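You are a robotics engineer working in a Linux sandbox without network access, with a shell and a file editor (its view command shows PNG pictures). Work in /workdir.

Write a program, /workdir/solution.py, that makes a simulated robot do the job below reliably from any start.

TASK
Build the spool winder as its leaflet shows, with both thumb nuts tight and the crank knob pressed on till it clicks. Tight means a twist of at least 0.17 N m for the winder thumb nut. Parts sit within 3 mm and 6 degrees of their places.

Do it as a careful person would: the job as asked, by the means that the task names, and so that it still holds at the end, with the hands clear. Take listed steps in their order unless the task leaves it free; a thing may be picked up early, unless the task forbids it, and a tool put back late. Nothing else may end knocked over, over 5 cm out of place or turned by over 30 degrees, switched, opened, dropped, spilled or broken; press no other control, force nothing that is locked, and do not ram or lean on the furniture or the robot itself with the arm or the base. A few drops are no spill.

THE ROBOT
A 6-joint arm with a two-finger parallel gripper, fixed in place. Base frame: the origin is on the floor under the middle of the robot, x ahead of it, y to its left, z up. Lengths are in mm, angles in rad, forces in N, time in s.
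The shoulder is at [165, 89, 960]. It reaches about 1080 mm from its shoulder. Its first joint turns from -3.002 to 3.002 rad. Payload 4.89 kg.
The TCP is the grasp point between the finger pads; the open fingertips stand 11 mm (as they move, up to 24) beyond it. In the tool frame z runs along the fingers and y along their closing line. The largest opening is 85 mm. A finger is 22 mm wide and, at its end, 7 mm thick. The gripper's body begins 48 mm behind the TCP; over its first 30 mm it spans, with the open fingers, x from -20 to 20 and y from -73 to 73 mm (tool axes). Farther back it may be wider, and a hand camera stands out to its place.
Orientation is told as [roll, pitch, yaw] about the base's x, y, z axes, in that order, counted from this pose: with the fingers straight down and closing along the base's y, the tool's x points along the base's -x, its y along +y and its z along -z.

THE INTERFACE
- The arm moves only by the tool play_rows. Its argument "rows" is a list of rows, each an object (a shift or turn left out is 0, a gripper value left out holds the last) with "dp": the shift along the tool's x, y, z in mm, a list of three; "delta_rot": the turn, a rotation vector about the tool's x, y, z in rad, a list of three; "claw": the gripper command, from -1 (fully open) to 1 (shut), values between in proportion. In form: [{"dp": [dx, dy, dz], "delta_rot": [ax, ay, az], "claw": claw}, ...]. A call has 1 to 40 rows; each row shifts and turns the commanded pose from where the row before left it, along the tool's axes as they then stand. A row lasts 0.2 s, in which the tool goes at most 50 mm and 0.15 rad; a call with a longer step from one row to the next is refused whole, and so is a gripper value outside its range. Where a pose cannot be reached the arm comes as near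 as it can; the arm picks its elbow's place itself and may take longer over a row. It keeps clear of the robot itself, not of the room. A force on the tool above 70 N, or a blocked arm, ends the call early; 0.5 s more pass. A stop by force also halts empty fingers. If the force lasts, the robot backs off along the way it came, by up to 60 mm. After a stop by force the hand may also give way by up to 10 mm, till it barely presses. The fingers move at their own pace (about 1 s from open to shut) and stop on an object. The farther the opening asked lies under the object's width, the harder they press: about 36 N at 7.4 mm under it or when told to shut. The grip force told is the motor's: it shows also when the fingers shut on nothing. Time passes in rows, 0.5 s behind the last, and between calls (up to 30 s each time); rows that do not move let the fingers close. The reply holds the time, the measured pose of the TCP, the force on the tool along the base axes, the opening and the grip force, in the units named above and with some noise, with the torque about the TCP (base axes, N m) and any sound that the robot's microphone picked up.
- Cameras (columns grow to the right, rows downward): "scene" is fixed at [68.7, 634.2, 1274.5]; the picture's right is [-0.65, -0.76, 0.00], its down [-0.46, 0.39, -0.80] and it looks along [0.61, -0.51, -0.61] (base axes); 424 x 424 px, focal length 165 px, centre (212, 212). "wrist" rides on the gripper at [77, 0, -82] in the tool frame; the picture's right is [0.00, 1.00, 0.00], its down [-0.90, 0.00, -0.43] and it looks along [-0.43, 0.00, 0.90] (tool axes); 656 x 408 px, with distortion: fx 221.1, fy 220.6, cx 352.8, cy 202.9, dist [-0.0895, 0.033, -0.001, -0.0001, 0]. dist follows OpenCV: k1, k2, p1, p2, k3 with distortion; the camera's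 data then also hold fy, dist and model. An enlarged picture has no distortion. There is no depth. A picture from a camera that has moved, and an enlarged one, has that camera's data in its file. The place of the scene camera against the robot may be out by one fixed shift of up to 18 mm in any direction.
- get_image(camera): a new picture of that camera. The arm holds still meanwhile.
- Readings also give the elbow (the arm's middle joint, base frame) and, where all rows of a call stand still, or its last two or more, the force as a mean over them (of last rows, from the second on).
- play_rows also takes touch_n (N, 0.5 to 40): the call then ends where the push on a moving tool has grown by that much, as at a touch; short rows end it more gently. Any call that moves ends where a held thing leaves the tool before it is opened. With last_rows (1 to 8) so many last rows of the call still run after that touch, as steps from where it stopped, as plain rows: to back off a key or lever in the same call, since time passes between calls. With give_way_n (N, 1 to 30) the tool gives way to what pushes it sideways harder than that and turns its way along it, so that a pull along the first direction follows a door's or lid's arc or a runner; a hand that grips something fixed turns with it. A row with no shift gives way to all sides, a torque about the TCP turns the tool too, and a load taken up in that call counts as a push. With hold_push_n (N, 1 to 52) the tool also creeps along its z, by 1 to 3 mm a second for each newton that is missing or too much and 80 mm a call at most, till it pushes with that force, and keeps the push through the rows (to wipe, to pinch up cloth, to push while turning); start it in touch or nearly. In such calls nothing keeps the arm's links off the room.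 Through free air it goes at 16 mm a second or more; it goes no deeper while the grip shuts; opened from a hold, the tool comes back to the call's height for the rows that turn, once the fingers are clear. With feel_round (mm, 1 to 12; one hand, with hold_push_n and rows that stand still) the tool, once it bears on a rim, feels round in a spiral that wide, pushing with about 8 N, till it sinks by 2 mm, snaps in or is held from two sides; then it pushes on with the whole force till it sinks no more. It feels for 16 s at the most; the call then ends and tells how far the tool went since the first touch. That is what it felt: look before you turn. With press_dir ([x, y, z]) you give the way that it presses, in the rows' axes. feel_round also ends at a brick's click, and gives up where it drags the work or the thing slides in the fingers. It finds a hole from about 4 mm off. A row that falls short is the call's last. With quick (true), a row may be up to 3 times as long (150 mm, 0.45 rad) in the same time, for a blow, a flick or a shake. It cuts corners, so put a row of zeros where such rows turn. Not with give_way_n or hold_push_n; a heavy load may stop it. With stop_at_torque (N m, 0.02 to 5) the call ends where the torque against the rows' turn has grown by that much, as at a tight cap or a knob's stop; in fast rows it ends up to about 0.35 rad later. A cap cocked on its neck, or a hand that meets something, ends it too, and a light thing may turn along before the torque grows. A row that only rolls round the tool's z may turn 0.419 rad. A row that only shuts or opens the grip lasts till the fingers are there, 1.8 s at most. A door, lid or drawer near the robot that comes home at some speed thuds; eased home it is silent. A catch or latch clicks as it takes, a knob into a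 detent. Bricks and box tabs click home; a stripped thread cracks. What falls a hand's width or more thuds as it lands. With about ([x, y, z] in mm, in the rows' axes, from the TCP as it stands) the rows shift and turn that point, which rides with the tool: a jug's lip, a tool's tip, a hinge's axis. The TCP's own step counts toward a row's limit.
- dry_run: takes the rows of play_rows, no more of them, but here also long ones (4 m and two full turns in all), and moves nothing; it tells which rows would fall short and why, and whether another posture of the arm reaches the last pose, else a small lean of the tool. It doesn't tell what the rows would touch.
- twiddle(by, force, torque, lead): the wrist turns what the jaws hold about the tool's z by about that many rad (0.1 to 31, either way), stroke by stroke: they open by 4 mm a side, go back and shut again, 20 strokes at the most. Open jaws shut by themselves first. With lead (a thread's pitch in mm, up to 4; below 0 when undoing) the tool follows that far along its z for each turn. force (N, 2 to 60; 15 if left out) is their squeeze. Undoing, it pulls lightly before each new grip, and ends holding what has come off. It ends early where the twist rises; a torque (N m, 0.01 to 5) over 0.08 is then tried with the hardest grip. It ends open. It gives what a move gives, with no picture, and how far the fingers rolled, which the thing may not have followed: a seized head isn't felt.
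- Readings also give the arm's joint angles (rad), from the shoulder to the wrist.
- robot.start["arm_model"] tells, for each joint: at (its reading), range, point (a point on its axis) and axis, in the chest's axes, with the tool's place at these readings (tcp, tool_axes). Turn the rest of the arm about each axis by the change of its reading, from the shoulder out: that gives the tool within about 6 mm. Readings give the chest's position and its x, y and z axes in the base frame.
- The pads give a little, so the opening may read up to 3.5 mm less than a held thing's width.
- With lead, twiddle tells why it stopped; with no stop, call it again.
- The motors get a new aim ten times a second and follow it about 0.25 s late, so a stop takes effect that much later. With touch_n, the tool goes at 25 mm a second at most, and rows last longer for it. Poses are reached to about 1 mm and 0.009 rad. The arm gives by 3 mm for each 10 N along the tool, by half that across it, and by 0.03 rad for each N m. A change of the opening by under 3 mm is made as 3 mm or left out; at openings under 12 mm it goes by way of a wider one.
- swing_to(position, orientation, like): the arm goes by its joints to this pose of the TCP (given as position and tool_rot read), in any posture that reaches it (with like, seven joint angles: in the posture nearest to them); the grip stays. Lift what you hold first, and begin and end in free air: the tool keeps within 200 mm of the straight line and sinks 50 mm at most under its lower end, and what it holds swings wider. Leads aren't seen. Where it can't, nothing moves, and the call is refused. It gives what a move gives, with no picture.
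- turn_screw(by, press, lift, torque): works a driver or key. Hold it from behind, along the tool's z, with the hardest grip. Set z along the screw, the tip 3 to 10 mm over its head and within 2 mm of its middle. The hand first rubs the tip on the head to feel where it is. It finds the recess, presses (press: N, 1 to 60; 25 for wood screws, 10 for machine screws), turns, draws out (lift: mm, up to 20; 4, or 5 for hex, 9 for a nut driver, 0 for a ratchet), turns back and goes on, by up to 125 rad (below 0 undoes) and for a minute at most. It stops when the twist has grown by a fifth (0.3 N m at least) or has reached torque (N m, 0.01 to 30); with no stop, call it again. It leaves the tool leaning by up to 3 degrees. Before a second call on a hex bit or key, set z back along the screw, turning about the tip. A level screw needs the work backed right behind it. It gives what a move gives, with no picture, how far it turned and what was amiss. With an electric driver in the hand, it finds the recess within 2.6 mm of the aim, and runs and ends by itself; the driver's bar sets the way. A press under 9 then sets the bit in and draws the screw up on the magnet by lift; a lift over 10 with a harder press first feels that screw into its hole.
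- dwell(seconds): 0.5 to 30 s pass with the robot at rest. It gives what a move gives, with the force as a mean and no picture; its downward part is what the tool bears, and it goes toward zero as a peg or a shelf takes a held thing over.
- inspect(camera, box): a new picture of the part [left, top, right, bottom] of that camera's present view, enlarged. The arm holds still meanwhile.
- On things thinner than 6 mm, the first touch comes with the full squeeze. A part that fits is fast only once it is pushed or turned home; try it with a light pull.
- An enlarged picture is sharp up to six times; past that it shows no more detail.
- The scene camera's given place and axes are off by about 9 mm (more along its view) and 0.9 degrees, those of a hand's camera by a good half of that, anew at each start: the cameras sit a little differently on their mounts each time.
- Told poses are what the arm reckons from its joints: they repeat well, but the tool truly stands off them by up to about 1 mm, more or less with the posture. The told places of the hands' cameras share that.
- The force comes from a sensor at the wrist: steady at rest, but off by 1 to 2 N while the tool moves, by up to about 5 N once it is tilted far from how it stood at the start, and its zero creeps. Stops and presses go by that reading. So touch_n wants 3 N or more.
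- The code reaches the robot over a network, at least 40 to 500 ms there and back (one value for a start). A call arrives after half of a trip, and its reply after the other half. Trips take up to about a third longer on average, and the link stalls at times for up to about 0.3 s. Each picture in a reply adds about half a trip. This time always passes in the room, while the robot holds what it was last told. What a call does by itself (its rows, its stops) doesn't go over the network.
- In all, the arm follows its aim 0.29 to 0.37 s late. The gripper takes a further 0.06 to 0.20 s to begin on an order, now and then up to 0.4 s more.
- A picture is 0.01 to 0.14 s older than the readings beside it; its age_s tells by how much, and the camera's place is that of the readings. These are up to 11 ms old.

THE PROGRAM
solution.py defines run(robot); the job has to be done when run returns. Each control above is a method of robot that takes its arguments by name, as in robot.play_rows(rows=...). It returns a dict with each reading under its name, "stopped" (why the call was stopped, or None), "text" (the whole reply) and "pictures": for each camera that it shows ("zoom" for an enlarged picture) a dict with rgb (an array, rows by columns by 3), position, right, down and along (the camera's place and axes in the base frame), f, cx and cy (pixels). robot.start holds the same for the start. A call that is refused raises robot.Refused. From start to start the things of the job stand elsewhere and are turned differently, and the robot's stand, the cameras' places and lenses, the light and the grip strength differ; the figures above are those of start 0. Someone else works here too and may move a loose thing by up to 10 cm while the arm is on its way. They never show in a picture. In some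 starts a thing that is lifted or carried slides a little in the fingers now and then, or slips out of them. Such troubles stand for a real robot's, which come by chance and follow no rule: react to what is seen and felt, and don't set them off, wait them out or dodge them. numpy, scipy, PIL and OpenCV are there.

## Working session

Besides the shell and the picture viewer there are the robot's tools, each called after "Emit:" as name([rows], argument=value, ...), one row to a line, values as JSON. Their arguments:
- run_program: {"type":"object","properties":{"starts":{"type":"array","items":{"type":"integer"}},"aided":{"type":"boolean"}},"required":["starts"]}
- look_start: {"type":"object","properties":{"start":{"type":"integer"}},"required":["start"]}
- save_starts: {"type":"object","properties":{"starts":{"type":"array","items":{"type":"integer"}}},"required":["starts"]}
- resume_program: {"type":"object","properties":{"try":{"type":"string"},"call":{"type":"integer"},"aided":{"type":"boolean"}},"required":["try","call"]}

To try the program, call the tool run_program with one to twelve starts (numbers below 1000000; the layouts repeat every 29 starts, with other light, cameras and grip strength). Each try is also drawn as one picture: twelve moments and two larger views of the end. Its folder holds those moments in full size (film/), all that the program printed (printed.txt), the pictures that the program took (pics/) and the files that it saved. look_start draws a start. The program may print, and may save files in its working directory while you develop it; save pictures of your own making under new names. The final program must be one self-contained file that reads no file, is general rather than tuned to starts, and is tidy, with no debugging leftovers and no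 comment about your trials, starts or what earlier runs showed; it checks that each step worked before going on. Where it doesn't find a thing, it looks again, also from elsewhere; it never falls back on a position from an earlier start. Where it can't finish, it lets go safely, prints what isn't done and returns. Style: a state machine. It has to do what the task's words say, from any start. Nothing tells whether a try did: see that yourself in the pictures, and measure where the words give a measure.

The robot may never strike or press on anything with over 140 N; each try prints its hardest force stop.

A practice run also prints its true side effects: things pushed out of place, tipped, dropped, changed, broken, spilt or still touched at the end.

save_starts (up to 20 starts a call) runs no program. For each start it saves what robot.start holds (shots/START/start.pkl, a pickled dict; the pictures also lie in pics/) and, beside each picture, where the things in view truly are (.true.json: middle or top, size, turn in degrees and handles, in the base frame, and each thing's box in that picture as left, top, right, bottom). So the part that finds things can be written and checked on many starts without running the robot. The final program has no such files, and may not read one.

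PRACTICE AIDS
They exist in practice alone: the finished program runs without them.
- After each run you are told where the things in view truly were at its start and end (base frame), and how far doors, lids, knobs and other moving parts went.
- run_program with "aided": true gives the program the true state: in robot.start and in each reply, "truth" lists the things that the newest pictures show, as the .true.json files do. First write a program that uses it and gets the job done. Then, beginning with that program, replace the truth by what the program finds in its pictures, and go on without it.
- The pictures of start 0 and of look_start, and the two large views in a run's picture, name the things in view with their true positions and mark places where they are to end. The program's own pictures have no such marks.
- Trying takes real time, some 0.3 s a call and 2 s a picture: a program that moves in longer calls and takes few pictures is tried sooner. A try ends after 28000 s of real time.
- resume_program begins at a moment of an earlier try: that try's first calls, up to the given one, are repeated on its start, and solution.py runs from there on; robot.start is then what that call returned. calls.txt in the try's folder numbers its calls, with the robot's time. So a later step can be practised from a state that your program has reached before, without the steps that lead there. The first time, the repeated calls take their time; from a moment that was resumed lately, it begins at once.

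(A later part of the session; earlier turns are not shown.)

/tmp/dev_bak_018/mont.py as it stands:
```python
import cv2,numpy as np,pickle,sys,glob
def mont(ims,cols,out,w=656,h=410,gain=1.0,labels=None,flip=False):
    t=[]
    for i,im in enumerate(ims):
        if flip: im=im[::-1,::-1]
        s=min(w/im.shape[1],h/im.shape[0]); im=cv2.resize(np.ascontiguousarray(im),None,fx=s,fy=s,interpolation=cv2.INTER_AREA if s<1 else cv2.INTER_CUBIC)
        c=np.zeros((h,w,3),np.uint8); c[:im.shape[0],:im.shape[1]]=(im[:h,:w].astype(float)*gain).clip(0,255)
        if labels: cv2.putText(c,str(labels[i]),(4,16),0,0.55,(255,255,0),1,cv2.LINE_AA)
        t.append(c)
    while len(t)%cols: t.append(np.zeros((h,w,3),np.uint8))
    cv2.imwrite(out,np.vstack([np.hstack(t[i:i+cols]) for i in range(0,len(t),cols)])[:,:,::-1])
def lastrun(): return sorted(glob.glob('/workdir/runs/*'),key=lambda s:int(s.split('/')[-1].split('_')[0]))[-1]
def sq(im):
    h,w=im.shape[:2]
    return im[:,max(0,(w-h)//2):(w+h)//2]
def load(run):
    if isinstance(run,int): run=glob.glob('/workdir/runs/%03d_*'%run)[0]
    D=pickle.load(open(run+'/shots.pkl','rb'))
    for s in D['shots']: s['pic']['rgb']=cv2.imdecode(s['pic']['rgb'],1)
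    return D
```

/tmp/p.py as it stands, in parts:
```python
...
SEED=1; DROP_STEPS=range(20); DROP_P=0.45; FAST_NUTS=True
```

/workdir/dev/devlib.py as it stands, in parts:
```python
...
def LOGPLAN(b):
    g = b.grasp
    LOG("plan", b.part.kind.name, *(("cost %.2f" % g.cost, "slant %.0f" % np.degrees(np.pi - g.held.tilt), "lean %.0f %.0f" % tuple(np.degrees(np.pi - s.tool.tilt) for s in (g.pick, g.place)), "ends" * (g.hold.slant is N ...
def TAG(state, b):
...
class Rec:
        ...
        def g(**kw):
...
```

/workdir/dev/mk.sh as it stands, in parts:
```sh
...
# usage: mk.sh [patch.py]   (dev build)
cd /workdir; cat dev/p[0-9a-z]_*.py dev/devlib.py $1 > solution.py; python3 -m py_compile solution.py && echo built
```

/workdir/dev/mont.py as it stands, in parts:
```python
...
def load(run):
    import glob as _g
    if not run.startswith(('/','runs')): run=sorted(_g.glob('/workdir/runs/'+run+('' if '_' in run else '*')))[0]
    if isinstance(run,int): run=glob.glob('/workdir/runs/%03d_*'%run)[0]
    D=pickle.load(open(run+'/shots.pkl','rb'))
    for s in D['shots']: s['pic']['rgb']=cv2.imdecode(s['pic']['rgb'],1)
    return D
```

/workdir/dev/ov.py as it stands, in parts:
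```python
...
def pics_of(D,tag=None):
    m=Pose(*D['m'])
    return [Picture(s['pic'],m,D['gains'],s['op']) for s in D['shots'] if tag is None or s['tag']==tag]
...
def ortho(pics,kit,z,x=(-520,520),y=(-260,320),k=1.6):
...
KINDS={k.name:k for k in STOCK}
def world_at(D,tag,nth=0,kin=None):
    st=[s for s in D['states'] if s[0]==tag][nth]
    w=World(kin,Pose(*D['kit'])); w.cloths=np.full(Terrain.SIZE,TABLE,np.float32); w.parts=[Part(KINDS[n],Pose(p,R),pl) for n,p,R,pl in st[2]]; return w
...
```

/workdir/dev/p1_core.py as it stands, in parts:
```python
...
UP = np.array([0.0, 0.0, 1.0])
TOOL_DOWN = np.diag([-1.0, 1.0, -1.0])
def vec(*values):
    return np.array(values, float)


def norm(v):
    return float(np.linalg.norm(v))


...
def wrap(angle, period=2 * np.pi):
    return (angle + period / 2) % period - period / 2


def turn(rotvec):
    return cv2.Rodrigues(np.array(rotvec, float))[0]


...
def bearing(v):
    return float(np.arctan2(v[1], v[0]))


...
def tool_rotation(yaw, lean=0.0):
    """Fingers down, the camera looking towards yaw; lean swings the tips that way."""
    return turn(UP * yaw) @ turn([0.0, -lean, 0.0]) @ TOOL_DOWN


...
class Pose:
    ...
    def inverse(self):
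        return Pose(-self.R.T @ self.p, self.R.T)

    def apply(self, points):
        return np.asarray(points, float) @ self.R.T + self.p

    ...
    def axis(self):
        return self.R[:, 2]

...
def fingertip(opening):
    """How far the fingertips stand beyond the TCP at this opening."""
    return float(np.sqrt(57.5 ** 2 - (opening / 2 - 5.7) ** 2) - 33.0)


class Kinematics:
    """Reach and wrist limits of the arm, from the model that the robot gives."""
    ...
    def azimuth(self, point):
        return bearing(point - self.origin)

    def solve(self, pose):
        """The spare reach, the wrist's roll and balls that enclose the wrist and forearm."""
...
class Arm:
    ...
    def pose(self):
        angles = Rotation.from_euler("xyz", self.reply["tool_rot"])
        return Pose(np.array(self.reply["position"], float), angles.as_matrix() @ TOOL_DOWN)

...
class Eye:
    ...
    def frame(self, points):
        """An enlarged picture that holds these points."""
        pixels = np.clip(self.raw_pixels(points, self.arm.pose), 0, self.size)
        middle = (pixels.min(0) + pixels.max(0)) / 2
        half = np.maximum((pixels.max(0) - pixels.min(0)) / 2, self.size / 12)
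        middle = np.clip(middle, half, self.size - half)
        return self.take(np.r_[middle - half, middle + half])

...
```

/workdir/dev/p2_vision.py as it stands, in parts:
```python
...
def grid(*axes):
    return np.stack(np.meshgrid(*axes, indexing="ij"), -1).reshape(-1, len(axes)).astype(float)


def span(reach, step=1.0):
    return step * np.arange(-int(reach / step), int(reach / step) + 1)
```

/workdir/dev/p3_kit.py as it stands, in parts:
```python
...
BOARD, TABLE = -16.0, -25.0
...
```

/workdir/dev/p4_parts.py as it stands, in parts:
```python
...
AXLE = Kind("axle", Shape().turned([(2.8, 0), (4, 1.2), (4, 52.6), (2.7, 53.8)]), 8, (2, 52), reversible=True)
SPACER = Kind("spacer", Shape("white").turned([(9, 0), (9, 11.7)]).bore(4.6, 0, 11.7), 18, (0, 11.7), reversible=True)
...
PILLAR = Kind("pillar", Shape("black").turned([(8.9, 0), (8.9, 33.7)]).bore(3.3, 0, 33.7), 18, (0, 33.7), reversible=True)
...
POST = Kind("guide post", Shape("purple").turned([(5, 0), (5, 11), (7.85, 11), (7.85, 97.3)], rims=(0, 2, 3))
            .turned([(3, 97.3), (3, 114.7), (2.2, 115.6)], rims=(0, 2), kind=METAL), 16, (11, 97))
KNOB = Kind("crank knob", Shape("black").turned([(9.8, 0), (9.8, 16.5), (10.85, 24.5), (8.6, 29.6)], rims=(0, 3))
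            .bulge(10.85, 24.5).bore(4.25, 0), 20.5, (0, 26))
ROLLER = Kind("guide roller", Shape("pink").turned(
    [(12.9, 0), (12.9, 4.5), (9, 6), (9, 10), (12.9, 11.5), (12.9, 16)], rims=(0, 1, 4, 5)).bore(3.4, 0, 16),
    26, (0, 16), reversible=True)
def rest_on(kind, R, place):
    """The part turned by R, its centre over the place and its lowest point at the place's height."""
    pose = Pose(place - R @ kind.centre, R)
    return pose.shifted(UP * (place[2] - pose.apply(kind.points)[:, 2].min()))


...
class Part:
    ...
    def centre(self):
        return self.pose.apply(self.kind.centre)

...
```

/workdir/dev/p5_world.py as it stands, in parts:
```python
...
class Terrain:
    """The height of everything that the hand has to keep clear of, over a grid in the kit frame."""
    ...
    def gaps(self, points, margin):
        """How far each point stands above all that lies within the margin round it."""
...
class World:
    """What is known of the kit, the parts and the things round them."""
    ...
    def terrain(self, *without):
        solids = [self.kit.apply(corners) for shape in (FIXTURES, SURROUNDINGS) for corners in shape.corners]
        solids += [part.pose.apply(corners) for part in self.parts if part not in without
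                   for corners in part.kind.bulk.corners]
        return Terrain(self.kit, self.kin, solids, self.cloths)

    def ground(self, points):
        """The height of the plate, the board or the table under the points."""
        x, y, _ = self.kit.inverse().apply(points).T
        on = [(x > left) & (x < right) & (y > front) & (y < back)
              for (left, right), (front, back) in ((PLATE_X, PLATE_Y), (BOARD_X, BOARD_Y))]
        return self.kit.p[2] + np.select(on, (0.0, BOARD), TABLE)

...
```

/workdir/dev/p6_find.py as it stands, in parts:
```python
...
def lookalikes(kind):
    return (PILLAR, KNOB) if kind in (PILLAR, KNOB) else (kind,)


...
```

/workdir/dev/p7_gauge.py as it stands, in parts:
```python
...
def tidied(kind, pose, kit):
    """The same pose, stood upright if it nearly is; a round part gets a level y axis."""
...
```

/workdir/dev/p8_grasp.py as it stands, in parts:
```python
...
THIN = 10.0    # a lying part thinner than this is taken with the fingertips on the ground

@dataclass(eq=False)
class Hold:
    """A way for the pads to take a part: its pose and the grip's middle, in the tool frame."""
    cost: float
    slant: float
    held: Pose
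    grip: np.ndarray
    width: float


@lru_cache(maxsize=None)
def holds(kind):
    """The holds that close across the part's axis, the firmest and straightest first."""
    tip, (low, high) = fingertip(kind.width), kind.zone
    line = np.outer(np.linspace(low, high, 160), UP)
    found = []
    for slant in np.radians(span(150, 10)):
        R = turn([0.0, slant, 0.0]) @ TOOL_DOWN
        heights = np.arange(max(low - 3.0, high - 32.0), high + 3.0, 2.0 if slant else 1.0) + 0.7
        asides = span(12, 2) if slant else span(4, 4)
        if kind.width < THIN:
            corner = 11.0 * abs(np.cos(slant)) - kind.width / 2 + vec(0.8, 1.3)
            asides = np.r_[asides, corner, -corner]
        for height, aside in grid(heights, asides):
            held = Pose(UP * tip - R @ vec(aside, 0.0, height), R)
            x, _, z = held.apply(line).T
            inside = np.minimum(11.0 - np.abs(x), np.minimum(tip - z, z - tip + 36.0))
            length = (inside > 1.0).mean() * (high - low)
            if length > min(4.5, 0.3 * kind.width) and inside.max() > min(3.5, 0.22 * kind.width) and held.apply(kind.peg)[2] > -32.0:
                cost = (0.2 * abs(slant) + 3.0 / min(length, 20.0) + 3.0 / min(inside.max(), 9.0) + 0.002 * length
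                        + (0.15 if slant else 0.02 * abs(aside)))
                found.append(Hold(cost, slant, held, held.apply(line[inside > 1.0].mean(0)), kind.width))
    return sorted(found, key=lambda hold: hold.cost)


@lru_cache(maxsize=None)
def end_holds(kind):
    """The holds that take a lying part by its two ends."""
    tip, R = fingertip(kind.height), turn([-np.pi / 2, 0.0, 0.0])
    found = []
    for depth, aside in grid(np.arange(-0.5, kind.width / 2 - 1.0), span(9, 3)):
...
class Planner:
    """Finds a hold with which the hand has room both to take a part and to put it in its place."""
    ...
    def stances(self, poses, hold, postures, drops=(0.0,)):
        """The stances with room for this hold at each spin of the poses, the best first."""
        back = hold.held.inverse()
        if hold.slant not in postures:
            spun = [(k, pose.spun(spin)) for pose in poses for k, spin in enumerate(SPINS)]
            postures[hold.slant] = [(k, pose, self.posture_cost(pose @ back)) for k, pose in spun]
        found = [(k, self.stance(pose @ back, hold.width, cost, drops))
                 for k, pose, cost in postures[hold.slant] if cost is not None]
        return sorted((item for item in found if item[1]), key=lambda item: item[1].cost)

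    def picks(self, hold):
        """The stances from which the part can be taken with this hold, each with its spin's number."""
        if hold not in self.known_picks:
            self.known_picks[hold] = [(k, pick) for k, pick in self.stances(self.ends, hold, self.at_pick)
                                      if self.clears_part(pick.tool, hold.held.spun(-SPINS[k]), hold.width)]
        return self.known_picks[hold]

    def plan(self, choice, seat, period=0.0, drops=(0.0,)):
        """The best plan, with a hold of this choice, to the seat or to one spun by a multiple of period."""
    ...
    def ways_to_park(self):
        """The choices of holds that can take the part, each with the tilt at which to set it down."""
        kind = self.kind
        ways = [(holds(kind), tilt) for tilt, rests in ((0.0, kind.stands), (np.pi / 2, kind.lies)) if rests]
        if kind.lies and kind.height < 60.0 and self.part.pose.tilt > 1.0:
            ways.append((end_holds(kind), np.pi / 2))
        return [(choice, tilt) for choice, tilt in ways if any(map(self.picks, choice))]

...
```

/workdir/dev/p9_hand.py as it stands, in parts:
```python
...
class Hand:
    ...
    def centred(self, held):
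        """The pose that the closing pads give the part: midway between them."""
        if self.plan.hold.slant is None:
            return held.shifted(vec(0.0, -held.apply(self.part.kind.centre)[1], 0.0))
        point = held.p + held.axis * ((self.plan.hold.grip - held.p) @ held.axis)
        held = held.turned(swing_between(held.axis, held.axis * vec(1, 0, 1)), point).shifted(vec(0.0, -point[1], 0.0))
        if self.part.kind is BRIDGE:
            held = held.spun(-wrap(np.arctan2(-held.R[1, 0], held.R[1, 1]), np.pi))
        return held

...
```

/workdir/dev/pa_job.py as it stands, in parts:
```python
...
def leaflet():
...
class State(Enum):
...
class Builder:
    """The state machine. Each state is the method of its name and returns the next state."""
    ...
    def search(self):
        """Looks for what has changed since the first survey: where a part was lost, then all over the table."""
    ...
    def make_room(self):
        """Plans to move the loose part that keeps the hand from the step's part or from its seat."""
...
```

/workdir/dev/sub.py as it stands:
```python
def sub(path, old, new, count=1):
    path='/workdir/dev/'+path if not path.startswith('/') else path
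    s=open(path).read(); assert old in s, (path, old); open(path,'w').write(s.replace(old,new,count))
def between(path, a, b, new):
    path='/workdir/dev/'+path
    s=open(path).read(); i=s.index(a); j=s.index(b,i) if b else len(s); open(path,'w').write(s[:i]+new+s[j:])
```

View /tmp/v.png

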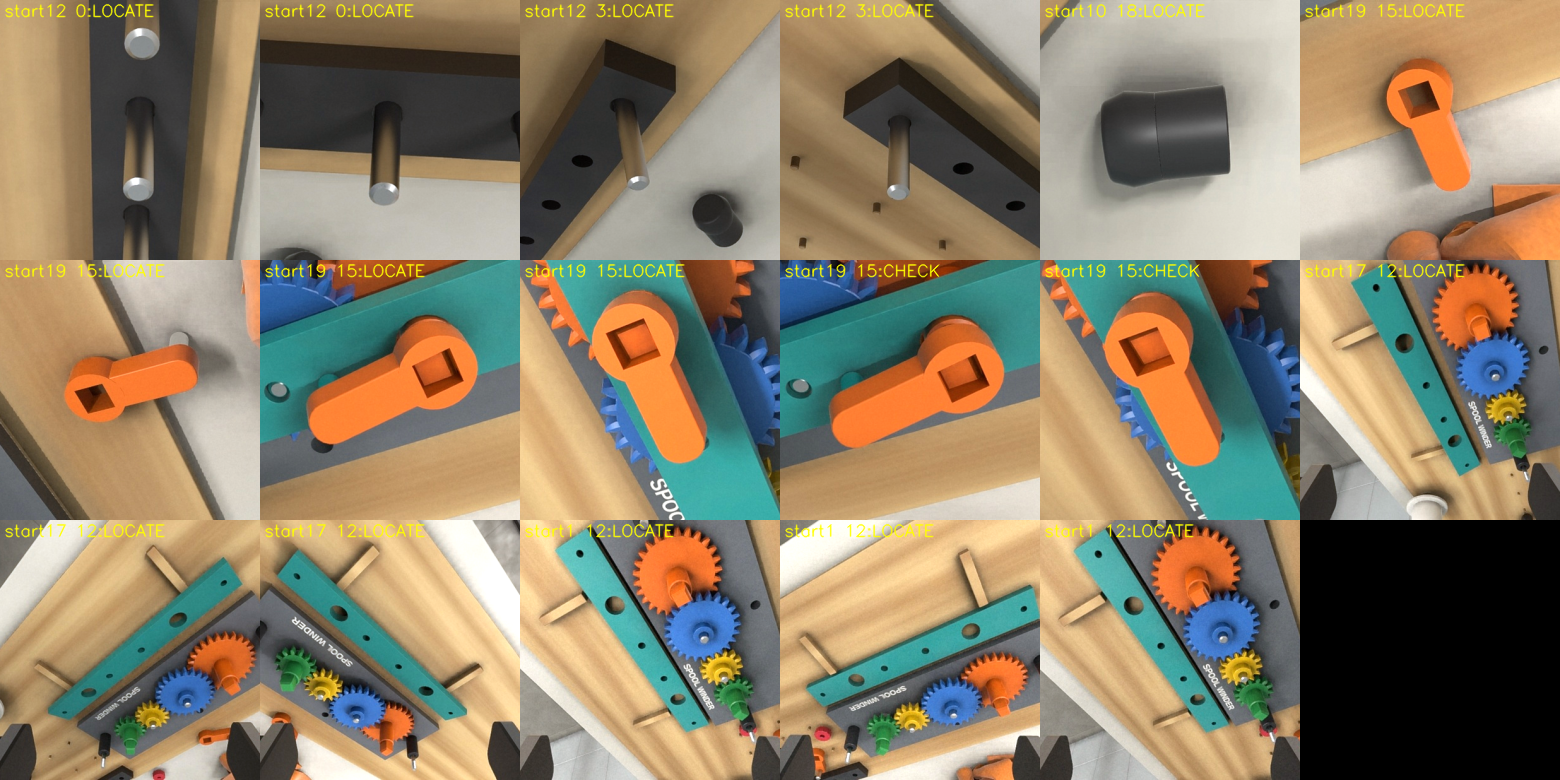

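```bash
cd /workdir; OMP_NUM_THREADS=1 python3 - <<'E'
exec(open('/workdir/dev/ov.py').read())
import os,re
for f in sorted(glob.glob('runs/0*/shots.pkl')):
    r=f.split('/')[1]
    try: D=load(r)
    except Exception as e: continue
    if 'calls' not in D or not D.get('kit'): continue
    kit=Pose(*D['kit']); C=D['calls']
    def pos(t):
        m=re.search(r'position: \[([^\]]*)\]',t); return kit.inverse().apply(np.array([float(x) for x in m.group(1).split(',')])).round().astype(int) if m else None
    def clk(t): return float(re.search(r'clock: ([\d.]+)',t).group(1))
    for i,c in enumerate(C):
        if 'left the tool' in c[5]:
            j=max(k for k in range(i) if C[k][1].endswith('PICK'))
            print(r,c[1],'at',pos(c[5]),'t %.1f after lift'%(clk(c[5])-clk(C[j][5])),'lifted at',pos(C[j][5]),'calls since',i-j, re.search(r'row \d+',c[5]).group(0),'of',c[4])
E
```

```text
021_start5 2:FIT at [115  40  95] t 3.9 after lift lifted at [288 102  51] calls since 2 row 8 of 12
022_start2 7:FIT at [-290   -4   74] t 2.7 after lift lifted at [-393  -50   51] calls since 2 row 6 of 19
024_start10 0:FIT at [115  84  72] t 2.4 after lift lifted at [207 105  56] calls since 2 row 4 of 13
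024_start11 7:FIT at [-303  -35   73] t 2.6 after lift lifted at [-395  -76   50] calls since 2 row 5 of 17
024_start11 15:FIT at [189 -62 102] t 1.4 after lift lifted at [189 -62  28] calls since 1 row 4 of 4
024_start12 5:FIT at [201  32 104] t 4.0 after lift lifted at [381  49  31] calls since 2 row 9 of 14
024_start18 5:FIT at [279 167  48] t 3.4 after lift lifted at [371 224  21] calls since 2 row 5 of 16
025_start10 17:FIT at [ 187 -164  109] t 1.4 after lift lifted at [ 187 -164   31] calls since 1 row 4 of 4
```

```bash
cd /workdir; sed -n 1,215p dev/p1_core.py | sed -n '/^class Kinematics/,$p'; cat > /tmp/t2.py <<'E'
exec(open('/workdir/dev/ov.py').read())
import zlib
D=load('025_start10'); kin=Kinematics(D['snaps'][0]['start'])
w=world_at(D,'18:PLAN',0,kin)
w.cloths=np.frombuffer(zlib.decompress(D['snaps'][-1]['cloths']),np.uint8).reshape(Terrain.SIZE).astype(np.float32)+np.float32(TABLE)
part=[p for p in w.parts if p.kind is KNOB][0]
print(w.kit.inverse().apply(part.centre).round(1), (w.kit.R.T@part.pose.axis).round(2), [ (p.kind.name,w.kit.inverse().apply(p.centre).round()) for p in w.parts if not p.placed])
T=w.terrain(part)
h=T.heights[450-250:450+350,800-100:800+600][::-1]
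im=cv2.applyColorMap(((h+25)*2.5).clip(0,255).astype(np.uint8),cv2.COLORMAP_JET)
c=w.kit.inverse().apply(part.centre); cv2.circle(im,(int(c[0]+100),int(350-c[1])),12,(255,255,255),1)
o=ortho(pics_of(D,'-1:SURVEY'),w.kit,-20,x=(-100,600),y=(-250,350),k=1)
cv2.imwrite('/tmp/v.png',np.hstack([im,o[...,::-1]]))
pl=Planner(w,part)
print([ (len(c),t) for c,t in pl.ways_to_park()])
for name,ch in (('holds',holds(KNOB)),('ends',end_holds(KNOB))):
    n=sum(bool(pl.picks(h)) for h in ch); print(name,len(ch),n)
print({k and round(np.degrees(k)):sum(c is not None for _,_,c in v) for k,v in pl.at_pick.items()})
print(kin.solve(Pose(part.centre+UP*5,tool_rotation(kin.azimuth(part.centre))))[:2])
E
OMP_NUM_THREADS=1 python3 /tmp/t2.py
```

```text
class Kinematics:
    """Reach and wrist limits of the arm, from the model that the robot gives."""

    def __init__(self, start):
        model = start["arm_model"]
        point, side = np.array(model["point"]), np.array(model["axis"][1])

        def in_plane(v):
            return norm(v - side * (v @ side))

        self.origin = np.array(start["chest position"]) + point[0]
        self.upper = in_plane(point[3] - point[1])
        self.fore = in_plane(point[4] - point[3])
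        self.fore_offset = (point[4] - point[0]) @ side
        self.offset = (point[5] - point[0]) @ side
        self.link = abs((point[6] - point[5]) @ np.array(model["axis"][5]))
        self.hand = abs((np.array(model["tcp"]) - point[5]) @ np.array(model["axis"][6]))
        self.roll_limit = model["range"][6][1]

    def azimuth(self, point):
        return bearing(point - self.origin)

    def solve(self, pose):
        """The spare reach, the wrist's roll and balls that enclose the wrist and forearm."""
        wrist = pose.p - self.hand * pose.axis - self.origin
        radius = max(norm(wrist[:2]), self.offset + 1.0)
        out = heading(bearing(wrist) - np.arcsin(self.offset / radius))
        side = np.cross(UP, out)
        link = unit(np.cross(pose.axis, side))
        front = -pose.R[:, 0]
        roll = np.arctan2(np.cross(link, front) @ pose.axis, front @ link)
        knuckle = wrist - self.link * link
        end = knuckle - side * (self.offset - self.fore_offset)
        span = np.hypot(end @ out, end[2])
        spare = min(self.upper + self.fore - 12.0 - span, span - 170.0)
        if abs(pose.axis @ side) > 0.85 or end @ out < 120.0:
            spare = min(spare, -1.0)
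        cosine = (self.upper ** 2 + span ** 2 - self.fore ** 2) / (2 * self.upper * span)
        rise = np.arctan2(end[2], end @ out) + np.arccos(np.clip(cosine, -1.0, 1.0))
        elbow = self.upper * (out * np.cos(rise) + UP * np.sin(rise)) + side * self.fore_offset
        balls = [wrist, wrist + 30 * link, knuckle, knuckle - 30 * link, (knuckle + end) / 2,
                 end - side * 30] + [end + (elbow - end) * k for k in (0.0, 0.15, 0.3, 0.45, 0.6)]
        return spare, float(roll), np.array(balls) + self.origin

    def allows(self, pose, roll_margin=0.15):
        spare, roll, _ = self.solve(pose)
        return spare > 0 and abs(roll) < self.roll_limit - roll_margin


class Arm:
    """Moves the tool in the base frame and keeps track of the commanded pose."""

    def __init__(self, robot):
        self.robot = robot
        self.kin = Kinematics(robot.start)
        self.reply = robot.start
        self.aim = self.pose
        self.clicks = 0

    @property
    def pose(self):
        angles = Rotation.from_euler("xyz", self.reply["tool_rot"])
        return Pose(np.array(self.reply["position"], float), angles.as_matrix() @ TOOL_DOWN)

    @property
    def opening(self):
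        return float(self.reply["opening"])

    @property
    def twist(self):
        """The torque on the tool about the vertical, in N m."""
        return float(self.reply["ft_torque"][2])

    def note(self, reply):
        self.reply = reply
        sounds = [line for line in reply["text"].splitlines() if line.startswith("heard")]
        self.clicks += any("snap" in sound or "click" in sound for sound in sounds)

    def line(self, start, goal, step, turn_step=0.12):
        """Poses along a straight line, without the start."""
        rotvec = rotvec_of(goal.R @ start.R.T)
        count = int(max(1, np.ceil(norm(goal.p - start.p) / step), np.ceil(norm(rotvec) / turn_step)))
        return [Pose(start.p + (goal.p - start.p) * k / count, turn(rotvec * k / count) @ start.R)
                for k in range(1, count + 1)]

    def arc(self, start, goal, step=40.0):
        """Poses round the first joint, turning the wrist the way that its limits allow."""
        def coordinates(pose):
[362.4 176.2 -13.8] [ 0.76 -0.65  0.01] [('guide roller', array([ 297., -209.,  -12.])), ('crank knob', array([362., 176., -14.]))]
[]
holds 3025 0
ends 70 0
{np.float64(0.0): 0, -10: 0, 10: 0, -20: 0, 20: 0, -30: 0, 30: 0, -40: 0, 40: 0, -50: 0, 50: 0, -60: 0, 60: 0, -70: 0, 70: 0, -80: 0, 80: 0, -90: 0, 90: 0, -100: 0, 100: 0, -110: 0, 110: 0, -120: 0, 120: 0, -130: 0, 130: 0, -140: 0, 140: 0, -150: 0, 150: 0, None: 0}
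(np.float64(-116.77714356647823), -0.13046319603447468)
```

View /tmp/v.png

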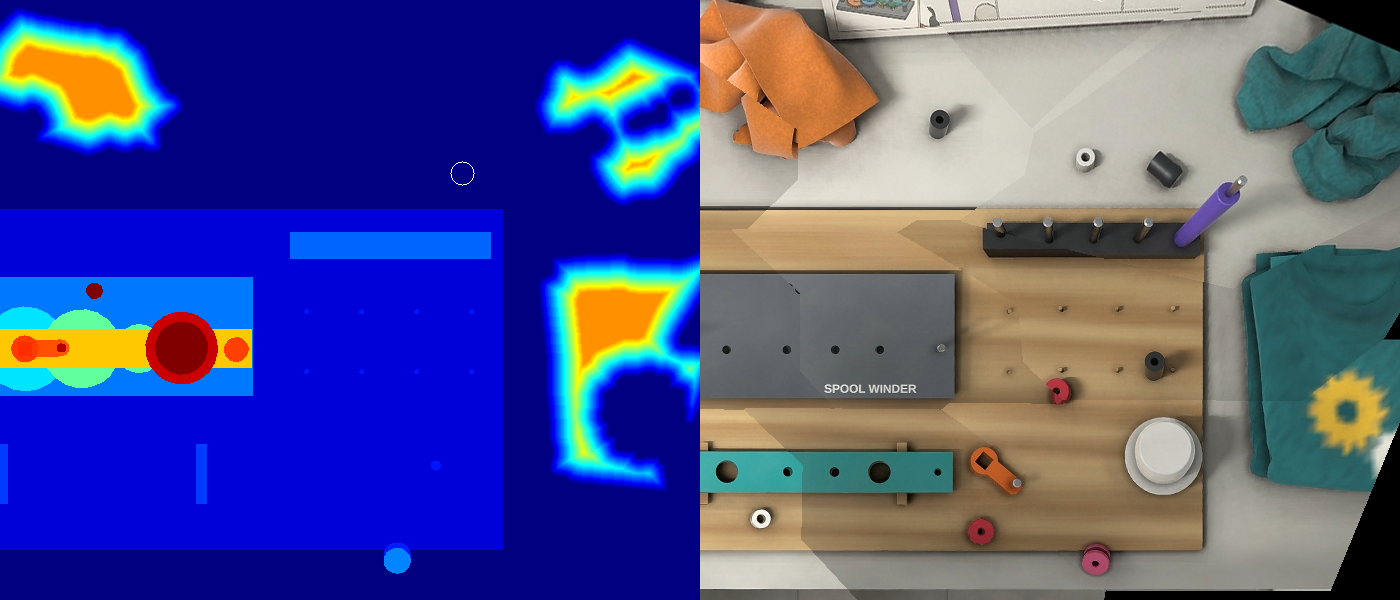

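```bash
cd /workdir; cat >> /tmp/t2.py <<'E'
print('origin',kin.origin,kin.upper,kin.fore,kin.hand,kin.link,kin.offset,kin.fore_offset, norm((part.centre-kin.origin)[:2]), part.centre-kin.origin)
import inspect as I
for lean in np.arange(0,1.4,0.15):
    print(round(lean,2),[round(kin.solve(Pose(part.centre+UP*r,tool_rotation(kin.azimuth(part.centre)+s,lean)))[0]) for s in (-0.4,-0.2,0,0.2,0.4,0.6) for r in (0,70)])
m=D['snaps'][0]['start']['arm_model']; print({k:np.round(v,2).tolist() for k,v in m.items() if k in('range','point','axis','at')})
E
OMP_NUM_THREADS=1 python3 /tmp/t2.py | tail -13; grep -n "def tool_rotation" -A6 dev/p1_core.py
```

```text
(np.float64(-116.77714356647823), -0.13046319603447468)
origin [5.990e+01 1.000e-01 9.599e+02] 425.04410723550757 392.0022538941892 242.03977 100.02936000000001 133.9707 6.991770000000009 1029.8038431029709 [ 743.39109887  712.64691776 -208.62999181]
0.0 [-117, -122, -117, -122, -117, -122, -117, -122, -117, -122, -117, -122]
0.15 [-84, -88, -81, -85, -81, -85, -81, -85, -83, -88, -87, -91]
0.3 [-54, -56, -50, -52, -48, -51, -49, -52, -53, -56, -60, -63]
0.45 [-29, -29, -23, -23, -20, -20, -21, -22, -27, -27, -36, -37]
0.6 [-9, -7, -1, 1, 2, 5, 1, 3, -5, -3, -16, -15]
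0.75 [4, 10, 14, 19, 18, 24, 17, 22, 10, 15, -2, 2]
0.9 [10, 19, 21, 30, 26, 35, 25, 34, 17, 25, 4, 12]
1.05 [8, 20, 21, 34, 27, 39, 25, 37, 16, 28, 2, 13]
1.2 [-1, 14, 13, 29, 19, 35, 16, 32, 5, 21, -10, 4]
1.35 [-18, 1, -2, 17, 4, 23, 0, 19, -13, 5, -33, -15]
{'at': [1.3, -0.16, 0.0, 1.94, 1.77, 1.57, 1.3], 'range': [[-2.97, 2.97], [-1.66, 1.95], [0.0, 0.0], [0.03, 2.86], [-1.15, 4.76], [-2.97, 2.97], [-3.05, 3.05]], 'point': [[60.0, 0.0, 0.0], [-72.8, 37.5, 0.0], [-72.8, 37.5, 0.0], [34.3, -65.1, 419.3], [138.7, 304.5, 340.8], [16.5, 339.0, 340.8], [43.7, 435.3, 240.8]], 'axis': [[0.0, 0.0, 1.0], [-0.96, 0.27, 0.0], [0.0, 0.0, 0.0], [-0.96, 0.27, 0.0], [0.96, -0.27, 0.0], [-0.27, -0.96, -0.0], [0.0, 0.0, -1.0]]}
73:def tool_rotation(yaw, lean=0.0):
74-    """Fingers down, the camera looking towards yaw; lean swings the tips that way."""
75-    return turn(UP * yaw) @ turn([0.0, -lean, 0.0]) @ TOOL_DOWN
76-
77-
78-@dataclass
79-class Pose:
```

```bash
cd /workdir
OMP_NUM_THREADS=1 python3 - <<'E'
exec(open('/workdir/dev/ov.py').read())
import re,pickle,zlib
seen={}
for f in sorted(glob.glob('runs/02[2-5]*/shots.pkl')):
    r=f.split('/')[1]; n=int(r.split('start')[1])
    D=load(r)
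    if not D.get('snaps') or D['snaps'][0]['step']!=0: continue
    S=D['snaps'][0]; kin=Kinematics(S['start']); kit=Pose(*S['kit'])
    seen[n]=S
    far=sorted(((norm((Pose(*q).apply(KINDS[k].centre)-kin.origin)[:2]),k,np.degrees(Pose(*q).tilt)) for k,q,_,_ in S['parts']),reverse=True)[:2]
    print(n,'J1 in kit',kit.inverse().apply(kin.origin).round(),'yaw %.0f'%np.degrees(bearing(kit.R[:,0])),[(round(d),k,round(t)) for d,k,t in far])
pickle.dump(seen,open('/workdir/tmp/layouts.pkl','wb'))
from collections import defaultdict
A=defaultdict(list)
for S in seen.values():
    kit=Pose(*S['kit'])
    for k,q,_,_ in S['parts']:
        p=Pose(*q); A[k].append([*kit.inverse().apply(p.apply(KINDS[k].centre))[:2],np.degrees(p.tilt)])
for k,v in A.items():
    v=np.array(v); print(k,v[:,:2].min(0).round(),v[:,:2].max(0).round(),'tilts',sorted(np.rint(v[v[:,2]>3,2]).astype(int).tolist()),'of',len(v))
E
```

```text
1 J1 in kit [-250. -545.  195.] yaw -45 [(957, 'spacer', 0), (900, 'guide post', 0)]
2 J1 in kit [-299. -494.  195.] yaw -45 [(948, 'pillar', 1), (900, 'guide post', 0)]
3 J1 in kit [-199. -543.  195.] yaw -45 [(911, 'pillar', 89), (876, 'guide roller', 1)]
4 J1 in kit [-281. -586.  195.] yaw -0 [(977, 'pillar', 89), (951, 'guide post', 0)]
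5 J1 in kit [-300. -593.  195.] yaw -45 [(1052, 'pillar', 1), (970, 'guide post', 0)]
6 J1 in kit [-349. -493.  195.] yaw -45 [(1016, 'pillar', 1), (952, 'pillar', 1)]
10 J1 in kit [-381. -536.  195.] yaw -0 [(1030, 'crank knob', 91), (990, 'guide post', 0)]
11 J1 in kit [ 108. -576.  195.] yaw -90 [(838, 'guide roller', 0), (806, 'crank gear', 0)]
12 J1 in kit [-331. -535.  195.] yaw -0 [(1062, 'pillar', 1), (956, 'crank knob', 89)]
13 J1 in kit [-250. -494.  195.] yaw -45 [(872, 'guide roller', 1), (864, 'guide post', 0)]
14 J1 in kit [-200. -542.  196.] yaw -45 [(941, 'guide roller', 1), (882, 'crank knob', 88)]
15 J1 in kit [-200. -593.  195.] yaw -45 [(934, 'pillar', 1), (904, 'guide post', 0)]
18 J1 in kit [-250. -492.  195.] yaw -45 [(951, 'spacer', 1), (863, 'guide post', 0)]
5 J1 in kit [-300. -593.  195.] yaw -45 [(1052, 'pillar', 2), (969, 'guide post', 0)]
6 J1 in kit [-349. -493.  195.] yaw -45 [(1017, 'pillar', 1), (952, 'pillar', 1)]
7 J1 in kit [-331. -585.  195.] yaw -0 [(986, 'guide post', 0), (983, 'crank knob', 89)]
8 J1 in kit [-331. -537.  195.] yaw -0 [(999, 'spacer', 1), (953, 'guide post', 0)]
9 J1 in kit [-250. -544.  195.] yaw -45 [(924, 'pillar', 2), (916, 'pillar', 1)]
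1 J1 in kit [-250. -545.  195.] yaw -45 [(957, 'spacer', 1), (900, 'guide post', 0)]
10 J1 in kit [-382. -536.  195.] yaw 0 [(1030, 'crank knob', 91), (990, 'guide post', 0)]
12 J1 in kit [-331. -535.  195.] yaw -0 [(1062, 'pillar', 1), (955, 'crank knob', 88)]
16 J1 in kit [-299. -494.  195.] yaw -45 [(979, 'thumb nut', 1), (915, 'pillar', 88)]
17 J1 in kit [-198. -594.  194.] yaw -45 [(939, 'pillar', 1), (908, 'guide roller', 26)]
19 J1 in kit [-283. -585.  195.] yaw 0 [(987, 'pillar', 1), (953, 'guide post', 0)]
3 J1 in kit [-199. -543.  195.] yaw -45 [(911, 'pillar', 89), (876, 'guide roller', 1)]
7 J1 in kit [-331. -585.  195.] yaw -0 [(986, 'guide post', 0), (983, 'crank knob', 88)]
axle [206. 104.] [332. 104.] tilts [] of 76
guide post [374. 104.] [374. 104.] tilts [] of 19
bridge [  -0. -125.] [   0. -125.] tilts [] of 19
crank [  14. -166.] [260. 166.] tilts [] of 19
crank gear [-432.    3.] [-262.   94.] tilts [7, 8, 9, 10, 11, 11] of 19
double gear [-430.  -94.] [-278.  -43.] tilts [17] of 19
idler gear [-298. -168.] [-192.  109.] tilts [] of 19
spindle gear [-384. -174.] [-194.   98.] tilts [] of 19
thumb nut [ -59. -210.] [398. 239.] tilts [26, 27, 27, 32, 90] of 38
guide roller [ 106. -209.] [378. 248.] tilts [3, 26, 29, 29, 29] of 19
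pillar [  52. -220.] [400. 249.] tilts [4, 88, 89, 89, 89, 89] of 38
crank knob [ 114. -193.] [362. 202.] tilts [88, 88, 88, 88, 88, 88, 89, 89, 89, 89, 89, 89, 90, 90, 90, 91, 92, 92, 92] of 19
spool hub [ 178. -197.] [362. 232.] tilts [] of 19
spacer [ -63. -220.] [395. 248.] tilts [37, 91] of 38
```

```bash
cd /workdir; cp -r dev /workdir/tmp/dev_ctx6_start; python3 - <<'E'
import sys; sys.path.insert(0,'/workdir/dev')
from sub import *
between('p8_grasp.py','@dataclass(eq=False)\nclass Hold:','@dataclass\nclass Stance:','''@dataclass(eq=False)
class Hold:
    """A way for the pads to take a part: its pose and the grip's middle, in the tool frame."""
    cost: float
    held: Pose
    grip: np.ndarray
    width: float

    @property
    def attitude(self):
        return self.held.R.tobytes()

    @property
    def by_ends(self):
        return abs(self.held.axis[1]) > 0.5


@lru_cache(maxsize=None)
def side_holds(kind, width, low, high):
    """The holds that close across a cylinder of the part, the firmest and straightest first."""
    tip, line = fingertip(width), np.outer(np.linspace(low, high, 160), UP)
    found = []
    for slant in np.radians(span(150, 10)):
        R = turn([0.0, slant, 0.0]) @ TOOL_DOWN
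        heights = np.arange(max(low - 3.0, high - 32.0), high + 3.0, 2.0 if slant else 1.0) + 0.7
        asides = span(12, 2) if slant else span(4, 4)
        if width < THIN:
            corner = 11.0 * abs(np.cos(slant)) - width / 2 + vec(0.8, 1.3)
            asides = np.r_[asides, corner, -corner]
        for height, aside in grid(heights, asides):
            held = Pose(UP * tip - R @ vec(aside, 0.0, height), R)
            x, _, z = held.apply(line).T
            inside = np.minimum(11.0 - np.abs(x), np.minimum(tip - z, z - tip + 36.0))
            length = (inside > 1.0).mean() * (high - low)
            if length > min(4.5, 0.3 * width) and inside.max() > min(3.5, 0.22 * width) and held.apply(kind.peg)[2] > -32.0:
                cost = (0.2 * abs(slant) + 3.0 / min(length, 20.0) + 3.0 / min(inside.max(), 9.0) + 0.002 * length
                        + (0.15 if slant else 0.02 * abs(aside)))
                found.append(Hold(cost, held, held.apply(line[inside > 1.0].mean(0)), width))
    return sorted(found, key=lambda hold: hold.cost)


def holds(kind):
    return side_holds(kind, kind.width, *kind.zone)


@lru_cache(maxsize=None)
def end_holds(kind):
    """The holds that take a lying part by its two ends."""
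    tip, found = fingertip(kind.height), []
    for side, depth, aside in grid((-1, 1), np.arange(-0.5, kind.width / 2 - 1.0), span(9, 3)):
        grip, R = vec(aside, 0.0, tip - depth), turn([side * np.pi / 2, 0.0, 0.0])
        found.append(Hold(6.0 / (depth + 4.0) + 0.04 * abs(aside), Pose(grip - R @ kind.centre, R), grip, kind.height))
    return sorted(found, key=lambda hold: hold.cost)


''')
s=open('/workdir/dev/p8_grasp.py').read().replace('hold.slant','hold.attitude'); open('/workdir/dev/p8_grasp.py','w').write(s)
sub('p9_hand.py','if self.plan.hold.slant is None:','if self.plan.hold.by_ends:')
sub('devlib.py','"ends" * (g.hold.slant is None)','"ends" * int(g.hold.by_ends)')
E
cat dev/sub.py; sed -n 60,125p dev/p1_core.py; grep -n "class Hold\|^class Stance" dev/p8_grasp.py
```

```text
def sub(path, old, new, count=1):
    path='/workdir/dev/'+path if not path.startswith('/') else path
    s=open(path).read(); assert old in s, (path, old); open(path,'w').write(s.replace(old,new,count))
def between(path, a, b, new):
    path='/workdir/dev/'+path
    s=open(path).read(); i=s.index(a); j=s.index(b,i) if b else len(s); open(path,'w').write(s[:i]+new+s[j:])
def swing_between(a, b):
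    """The shortest rotation vector that takes direction a to direction b."""
    normal = np.cross(a, b)
    if norm(normal) < 1e-9:
        normal = np.cross(a, vec(0.6, 0.8, 0.0))
    return unit(normal) * angle_between(a, b)


def frame_along(axis):
    """A rotation whose z is the given direction."""
    return turn(swing_between(UP, axis))


def tool_rotation(yaw, lean=0.0):
    """Fingers down, the camera looking towards yaw; lean swings the tips that way."""
    return turn(UP * yaw) @ turn([0.0, -lean, 0.0]) @ TOOL_DOWN


@dataclass
class Pose:
    p: np.ndarray
    R: np.ndarray

    def __matmul__(self, other):
        return Pose(self.p + self.R @ other.p, self.R @ other.R)

    def inverse(self):
        return Pose(-self.R.T @ self.p, self.R.T)

    def apply(self, points):
        return np.asarray(points, float) @ self.R.T + self.p

    def shifted(self, by):
        return Pose(self.p + by, self.R)

    def turned(self, rotvec, about):
        R = turn(rotvec)
        return Pose(about + R @ (self.p - about), R @ self.R)

    def spun(self, angle):
        return Pose(self.p, self.R @ turn(UP * angle))

    @property
    def axis(self):
        return self.R[:, 2]

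    @property
    def tilt(self):
        return angle_between(self.axis, UP)


class Setback(Exception):
    """A step did not work; the message says what was seen or felt."""


# ----------------------------------------------------------------------------- the arm

MAX_OPENING = 85.0
CAMERA_IN_TOOL = Pose(vec(77.0, 0.0, -82.0),
                      np.array([[0.0, -0.9028, -0.43], [1.0, 0.0, 0.0], [0.0, -0.43, 0.9028]]))
CAMERA_LEAN = 0.4445


def fingertip(opening):
    """How far the fingertips stand beyond the TCP at this opening."""
    return float(np.sqrt(57.5 ** 2 - (opening / 2 - 5.7) ** 2) - 33.0)
10:class Hold:
65:class Stance:
```

```bash
cd /workdir; cat > dev/mc_plan.py <<'E'
# Monte Carlo of the planner: random places of a step's part in recorded worlds.  usage: mc_plan.py SEED N STEPS...
exec(open('/workdir/dev/ov.py').read())
import zlib
def LOG(*a): pass
def LOGPLAN(*a): pass
RUNS=[f.split('/')[1] for f in sorted(glob.glob('runs/024*/shots.pkl')) if 'start10' not in f]+['025_start3','022_start1','022_start2','022_start4']
SN={}
for r in RUNS:
    D=load(r); SN[r]=(D['snaps'],D['states'][-1][2])
def world_of(r,k):
    snaps,last=SN[r]; S=[s for s in snaps if s['step']==k][0]; kin=Kinematics(S['start'])
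    w=World(kin,Pose(*S['kit'])); w.parts=[Part(KINDS[n],Pose(*q),pl,me) for n,q,pl,me in S['parts']]
    w.cloths=np.frombuffer(zlib.decompress(S['cloths']),np.uint8).reshape(Terrain.SIZE).astype(np.float32)+np.float32(TABLE)
    step=leaflet()[k]; done=[p.pose.p for p in w.parts if p.placed]
    nxt=[s for s in snaps if s['step']==k+1]
    cand=[Pose(*q) for n,q,pl,_ in nxt[0]['parts'] if pl and n==step.kind.name] if nxt else [Pose(p,R) for n,p,R,pl in last if pl and n==step.kind.name]
    q=max(cand,key=lambda q:min([norm(q.p-d) for d in done]+[99]))
    seat=Pose(vec(*q.p[:2],w.kit.p[2]+step.level),w.kit.R)
    return w,step,seat
def scatter(w,part,rng,tilts,clear=8.0,xs=(-60,400),ys=(-220,250)):
    T=w.terrain(part)
    while 1:
        p=w.kit.apply([rng.uniform(*xs),rng.uniform(*ys),0]); p[2]=w.ground([p])[0]
        if norm((p-w.kin.origin)[:2])>1065: continue
        R=turn(UP*rng.uniform(0,6.28))@turn([0,rng.choice(tilts),0])@turn(UP*rng.uniform(0,6.28)*(part.kind.spin>0))
        pose=rest_on(part.kind,R,p); pts=pose.apply(part.kind.points); flat=pts*vec(1,1,0)+UP*p[2]
        if T.gaps(flat,int(clear)).min()>-0.5 and np.ptp(w.ground(pts))<0.5: return tidied(part.kind,pose,w.kit)
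def attempt(w,step,seat,part):
    b=Builder.__new__(Builder); b.world,b.step,b.seat,b.part=w,step,seat,part; b.travel={SPACER:42,PILLAR:58,ROLLER:18}.get(step.kind,15); b.parkings=0
    class G: locate=staticmethod(lambda p:True)
    b.gauge=G; out=[]
    for _ in range(6):
        b.part=part
        try:
            s=b.plan()
            if s is State.MAKE_ROOM: b.make_room(); out.append('room')
        except Setback: return out+['FAIL']
        if not b.parking: return out+['%.1f'%b.grasp.cost]
        b.part.pose=tidied(b.part.kind,b.grasp.place.tool@b.grasp.held,w.kit); out.append('park%d'%np.degrees(b.part.pose.tilt))
        if 0.05<b.part.pose.tilt<1.3: b.part.pose=rest_on(b.part.kind,w.kit.R,vec(*b.part.centre[:2],w.kit.p[2]+BOARD))
    return out+['LOOP']
if __name__=='__main__':
  rng=np.random.default_rng(int(sys.argv[1]))
  for i in range(int(sys.argv[2])):
    r=rng.choice(RUNS); k=int(rng.choice(list(map(int,sys.argv[3:])))); w,step,seat=world_of(r,k)
    part=[p for p in w.parts if not p.placed and p.kind in lookalikes(step.kind)][0]; part.kind=step.kind
    tilts={KNOB:[np.pi/2],AXLE:[np.pi/2],POST:[np.pi/2]}.get(step.kind,[0,np.pi/2] if step.kind.lies else [0])
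    part.pose=scatter(w,part,rng,tilts); c=w.kit.inverse().apply(part.centre); t=time.time(); tilt=np.degrees(part.pose.tilt); d=norm((part.centre-w.kin.origin)[:2])
    rel=np.degrees(wrap(bearing(part.pose.axis)-w.kin.azimuth(part.centre))); ax=np.degrees(bearing(w.kit.R.T@part.pose.axis))
    print(r,k,step.kind.name,c.round().astype(int),'d %.0f tilt %.0f rel %.0f ax %.0f'%(d,tilt,rel,ax),*attempt(w,step,seat,part),'%.0fs'%(time.time()-t),flush=True)
E
(OMP_NUM_THREADS=1 timeout 560 python3 dev/mc_plan.py 1 400 18 18 10 11 > tmp/mc1.txt 2>&1 &  OMP_NUM_THREADS=1 timeout 560 python3 dev/mc_plan.py 2 400 4 5 13 14 15 16 19 > tmp/mc2.txt 2>&1; wait); wc -l tmp/mc?.txt; grep -h "FAIL\|LOOP\|Error" tmp/mc?.txt; grep -c park tmp/mc?.txt; grep -c room tmp/mc?.txt
```

```text
  354 tmp/mc1.txt
  400 tmp/mc2.txt
  754 total
024_start7 10 pillar [354 215 -16] d 1053 tilt 90 rel -85 ax -36 room park90 FAIL 5s
022_start4 10 pillar [369 207 -16] d 1025 tilt 90 rel -105 ax -54 room park90 room park0 FAIL 16s
024_start5 18 crank knob [378 192 -14] d 1037 tilt 90 rel -132 ax -83 FAIL 0s
024_start7 19 guide roller [260 169 -12] d 959 tilt 90 rel -73 ax -21 park90 park90 FAIL 4s
tmp/mc1.txt:56
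tmp/mc2.txt:40
tmp/mc1.txt:2
tmp/mc2.txt:1
```

```bash
cd /workdir; grep -h "roller.*tilt 90" tmp/mc2.txt | cut -d' ' -f2- | head -20; grep -h "park90" tmp/mc?.txt | awk '{print $3, $(NF-2), $(NF-1)}' | sed 's/[0-9]\.[0-9]$/ok/' | sort | uniq -c; awk '{print $3, $(NF-1)}' tmp/mc?.txt | sort -k1,1 -k2,2n | awk '{a[$1]=a[$1]" "$2; n[$1]++} END{for(k in a){m=split(a[k],v," "); print k, m, "median",v[int(m/2)], "p90", v[int(m*0.9)], "max", v[m]}}'
```

```text
19 guide roller [ 259 -170   -3] d 695 tilt 90 rel 6 ax 38 1.9 2s
19 guide roller [ 323 -173   -3] d 751 tilt 90 rel 173 ax -153 1.9 1s
19 guide roller [ -20 -100   -3] d 551 tilt 90 rel 162 ax -137 1.9 1s
19 guide roller [ 224 -145   -3] d 708 tilt 90 rel 54 ax 93 1.9 2s
19 guide roller [294 186 -12] d 962 tilt 90 rel 116 ax 169 3.0 1s
19 guide roller [  39 -158   -3] d 514 tilt 90 rel -110 ax -69 1.9 2s
19 guide roller [ 276 -152   -3] d 615 tilt 90 rel 43 ax 83 1.9 3s
19 guide roller [  56 -135   -3] d 594 tilt 90 rel 67 ax 116 1.9 2s
19 guide roller [343 -33  -3] d 744 tilt 90 rel -19 ax 24 2.1 1s
19 guide roller [  22 -112   -3] d 467 tilt 90 rel -136 ax -82 1.9 2s
19 guide roller [366 193 -12] d 956 tilt 90 rel 129 ax 175 2.2 1s
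19 guide roller [  -7 -122   -3] d 463 tilt 90 rel -120 ax -54 1.9 2s
19 guide roller [340 -29  -3] d 745 tilt 90 rel -36 ax 8 2.3 2s
19 guide roller [ 156 -157   -3] d 527 tilt 90 rel 173 ax -148 1.9 2s
19 guide roller [274 -83  -3] d 749 tilt 90 rel -83 ax -41 1.9 2s
19 guide roller [146 -99  -3] d 596 tilt 90 rel 98 ax 146 1.9 2s
19 guide roller [302   1  -3] d 740 tilt 90 rel -121 ax -73 1.9 2s
19 guide roller [256 174 -12] d 849 tilt 90 rel 77 ax 135 1.9 2s
19 guide roller [382 173 -12] d 1026 tilt 90 rel 32 ax 80 2.1 1s
19 guide roller [ 282 -127   -3] d 672 tilt 90 rel 74 ax 118 1.9 3s
     48 crank park90 ok
      1 guide park90 FAIL
      1 guide park90 ok
      1 pillar park0 FAIL
      1 pillar park90 FAIL
      6 pillar park90 ok
     15 spacer park90 ok
     23 thumb park90 ok
spacer 109 median 2.5 p90 3.1 max 3.8
pillar 182 median 0.7 p90 2.1 max 3.6
guide 58 median 1.9 p90 2.2 max 3.0
thumb 121 median 2.1 p90 2.5 max 3.0
spool 62 median 0.5 p90 1.1 max 1.8
crank 222 median 1.7 p90 1.9 max 3.1
```

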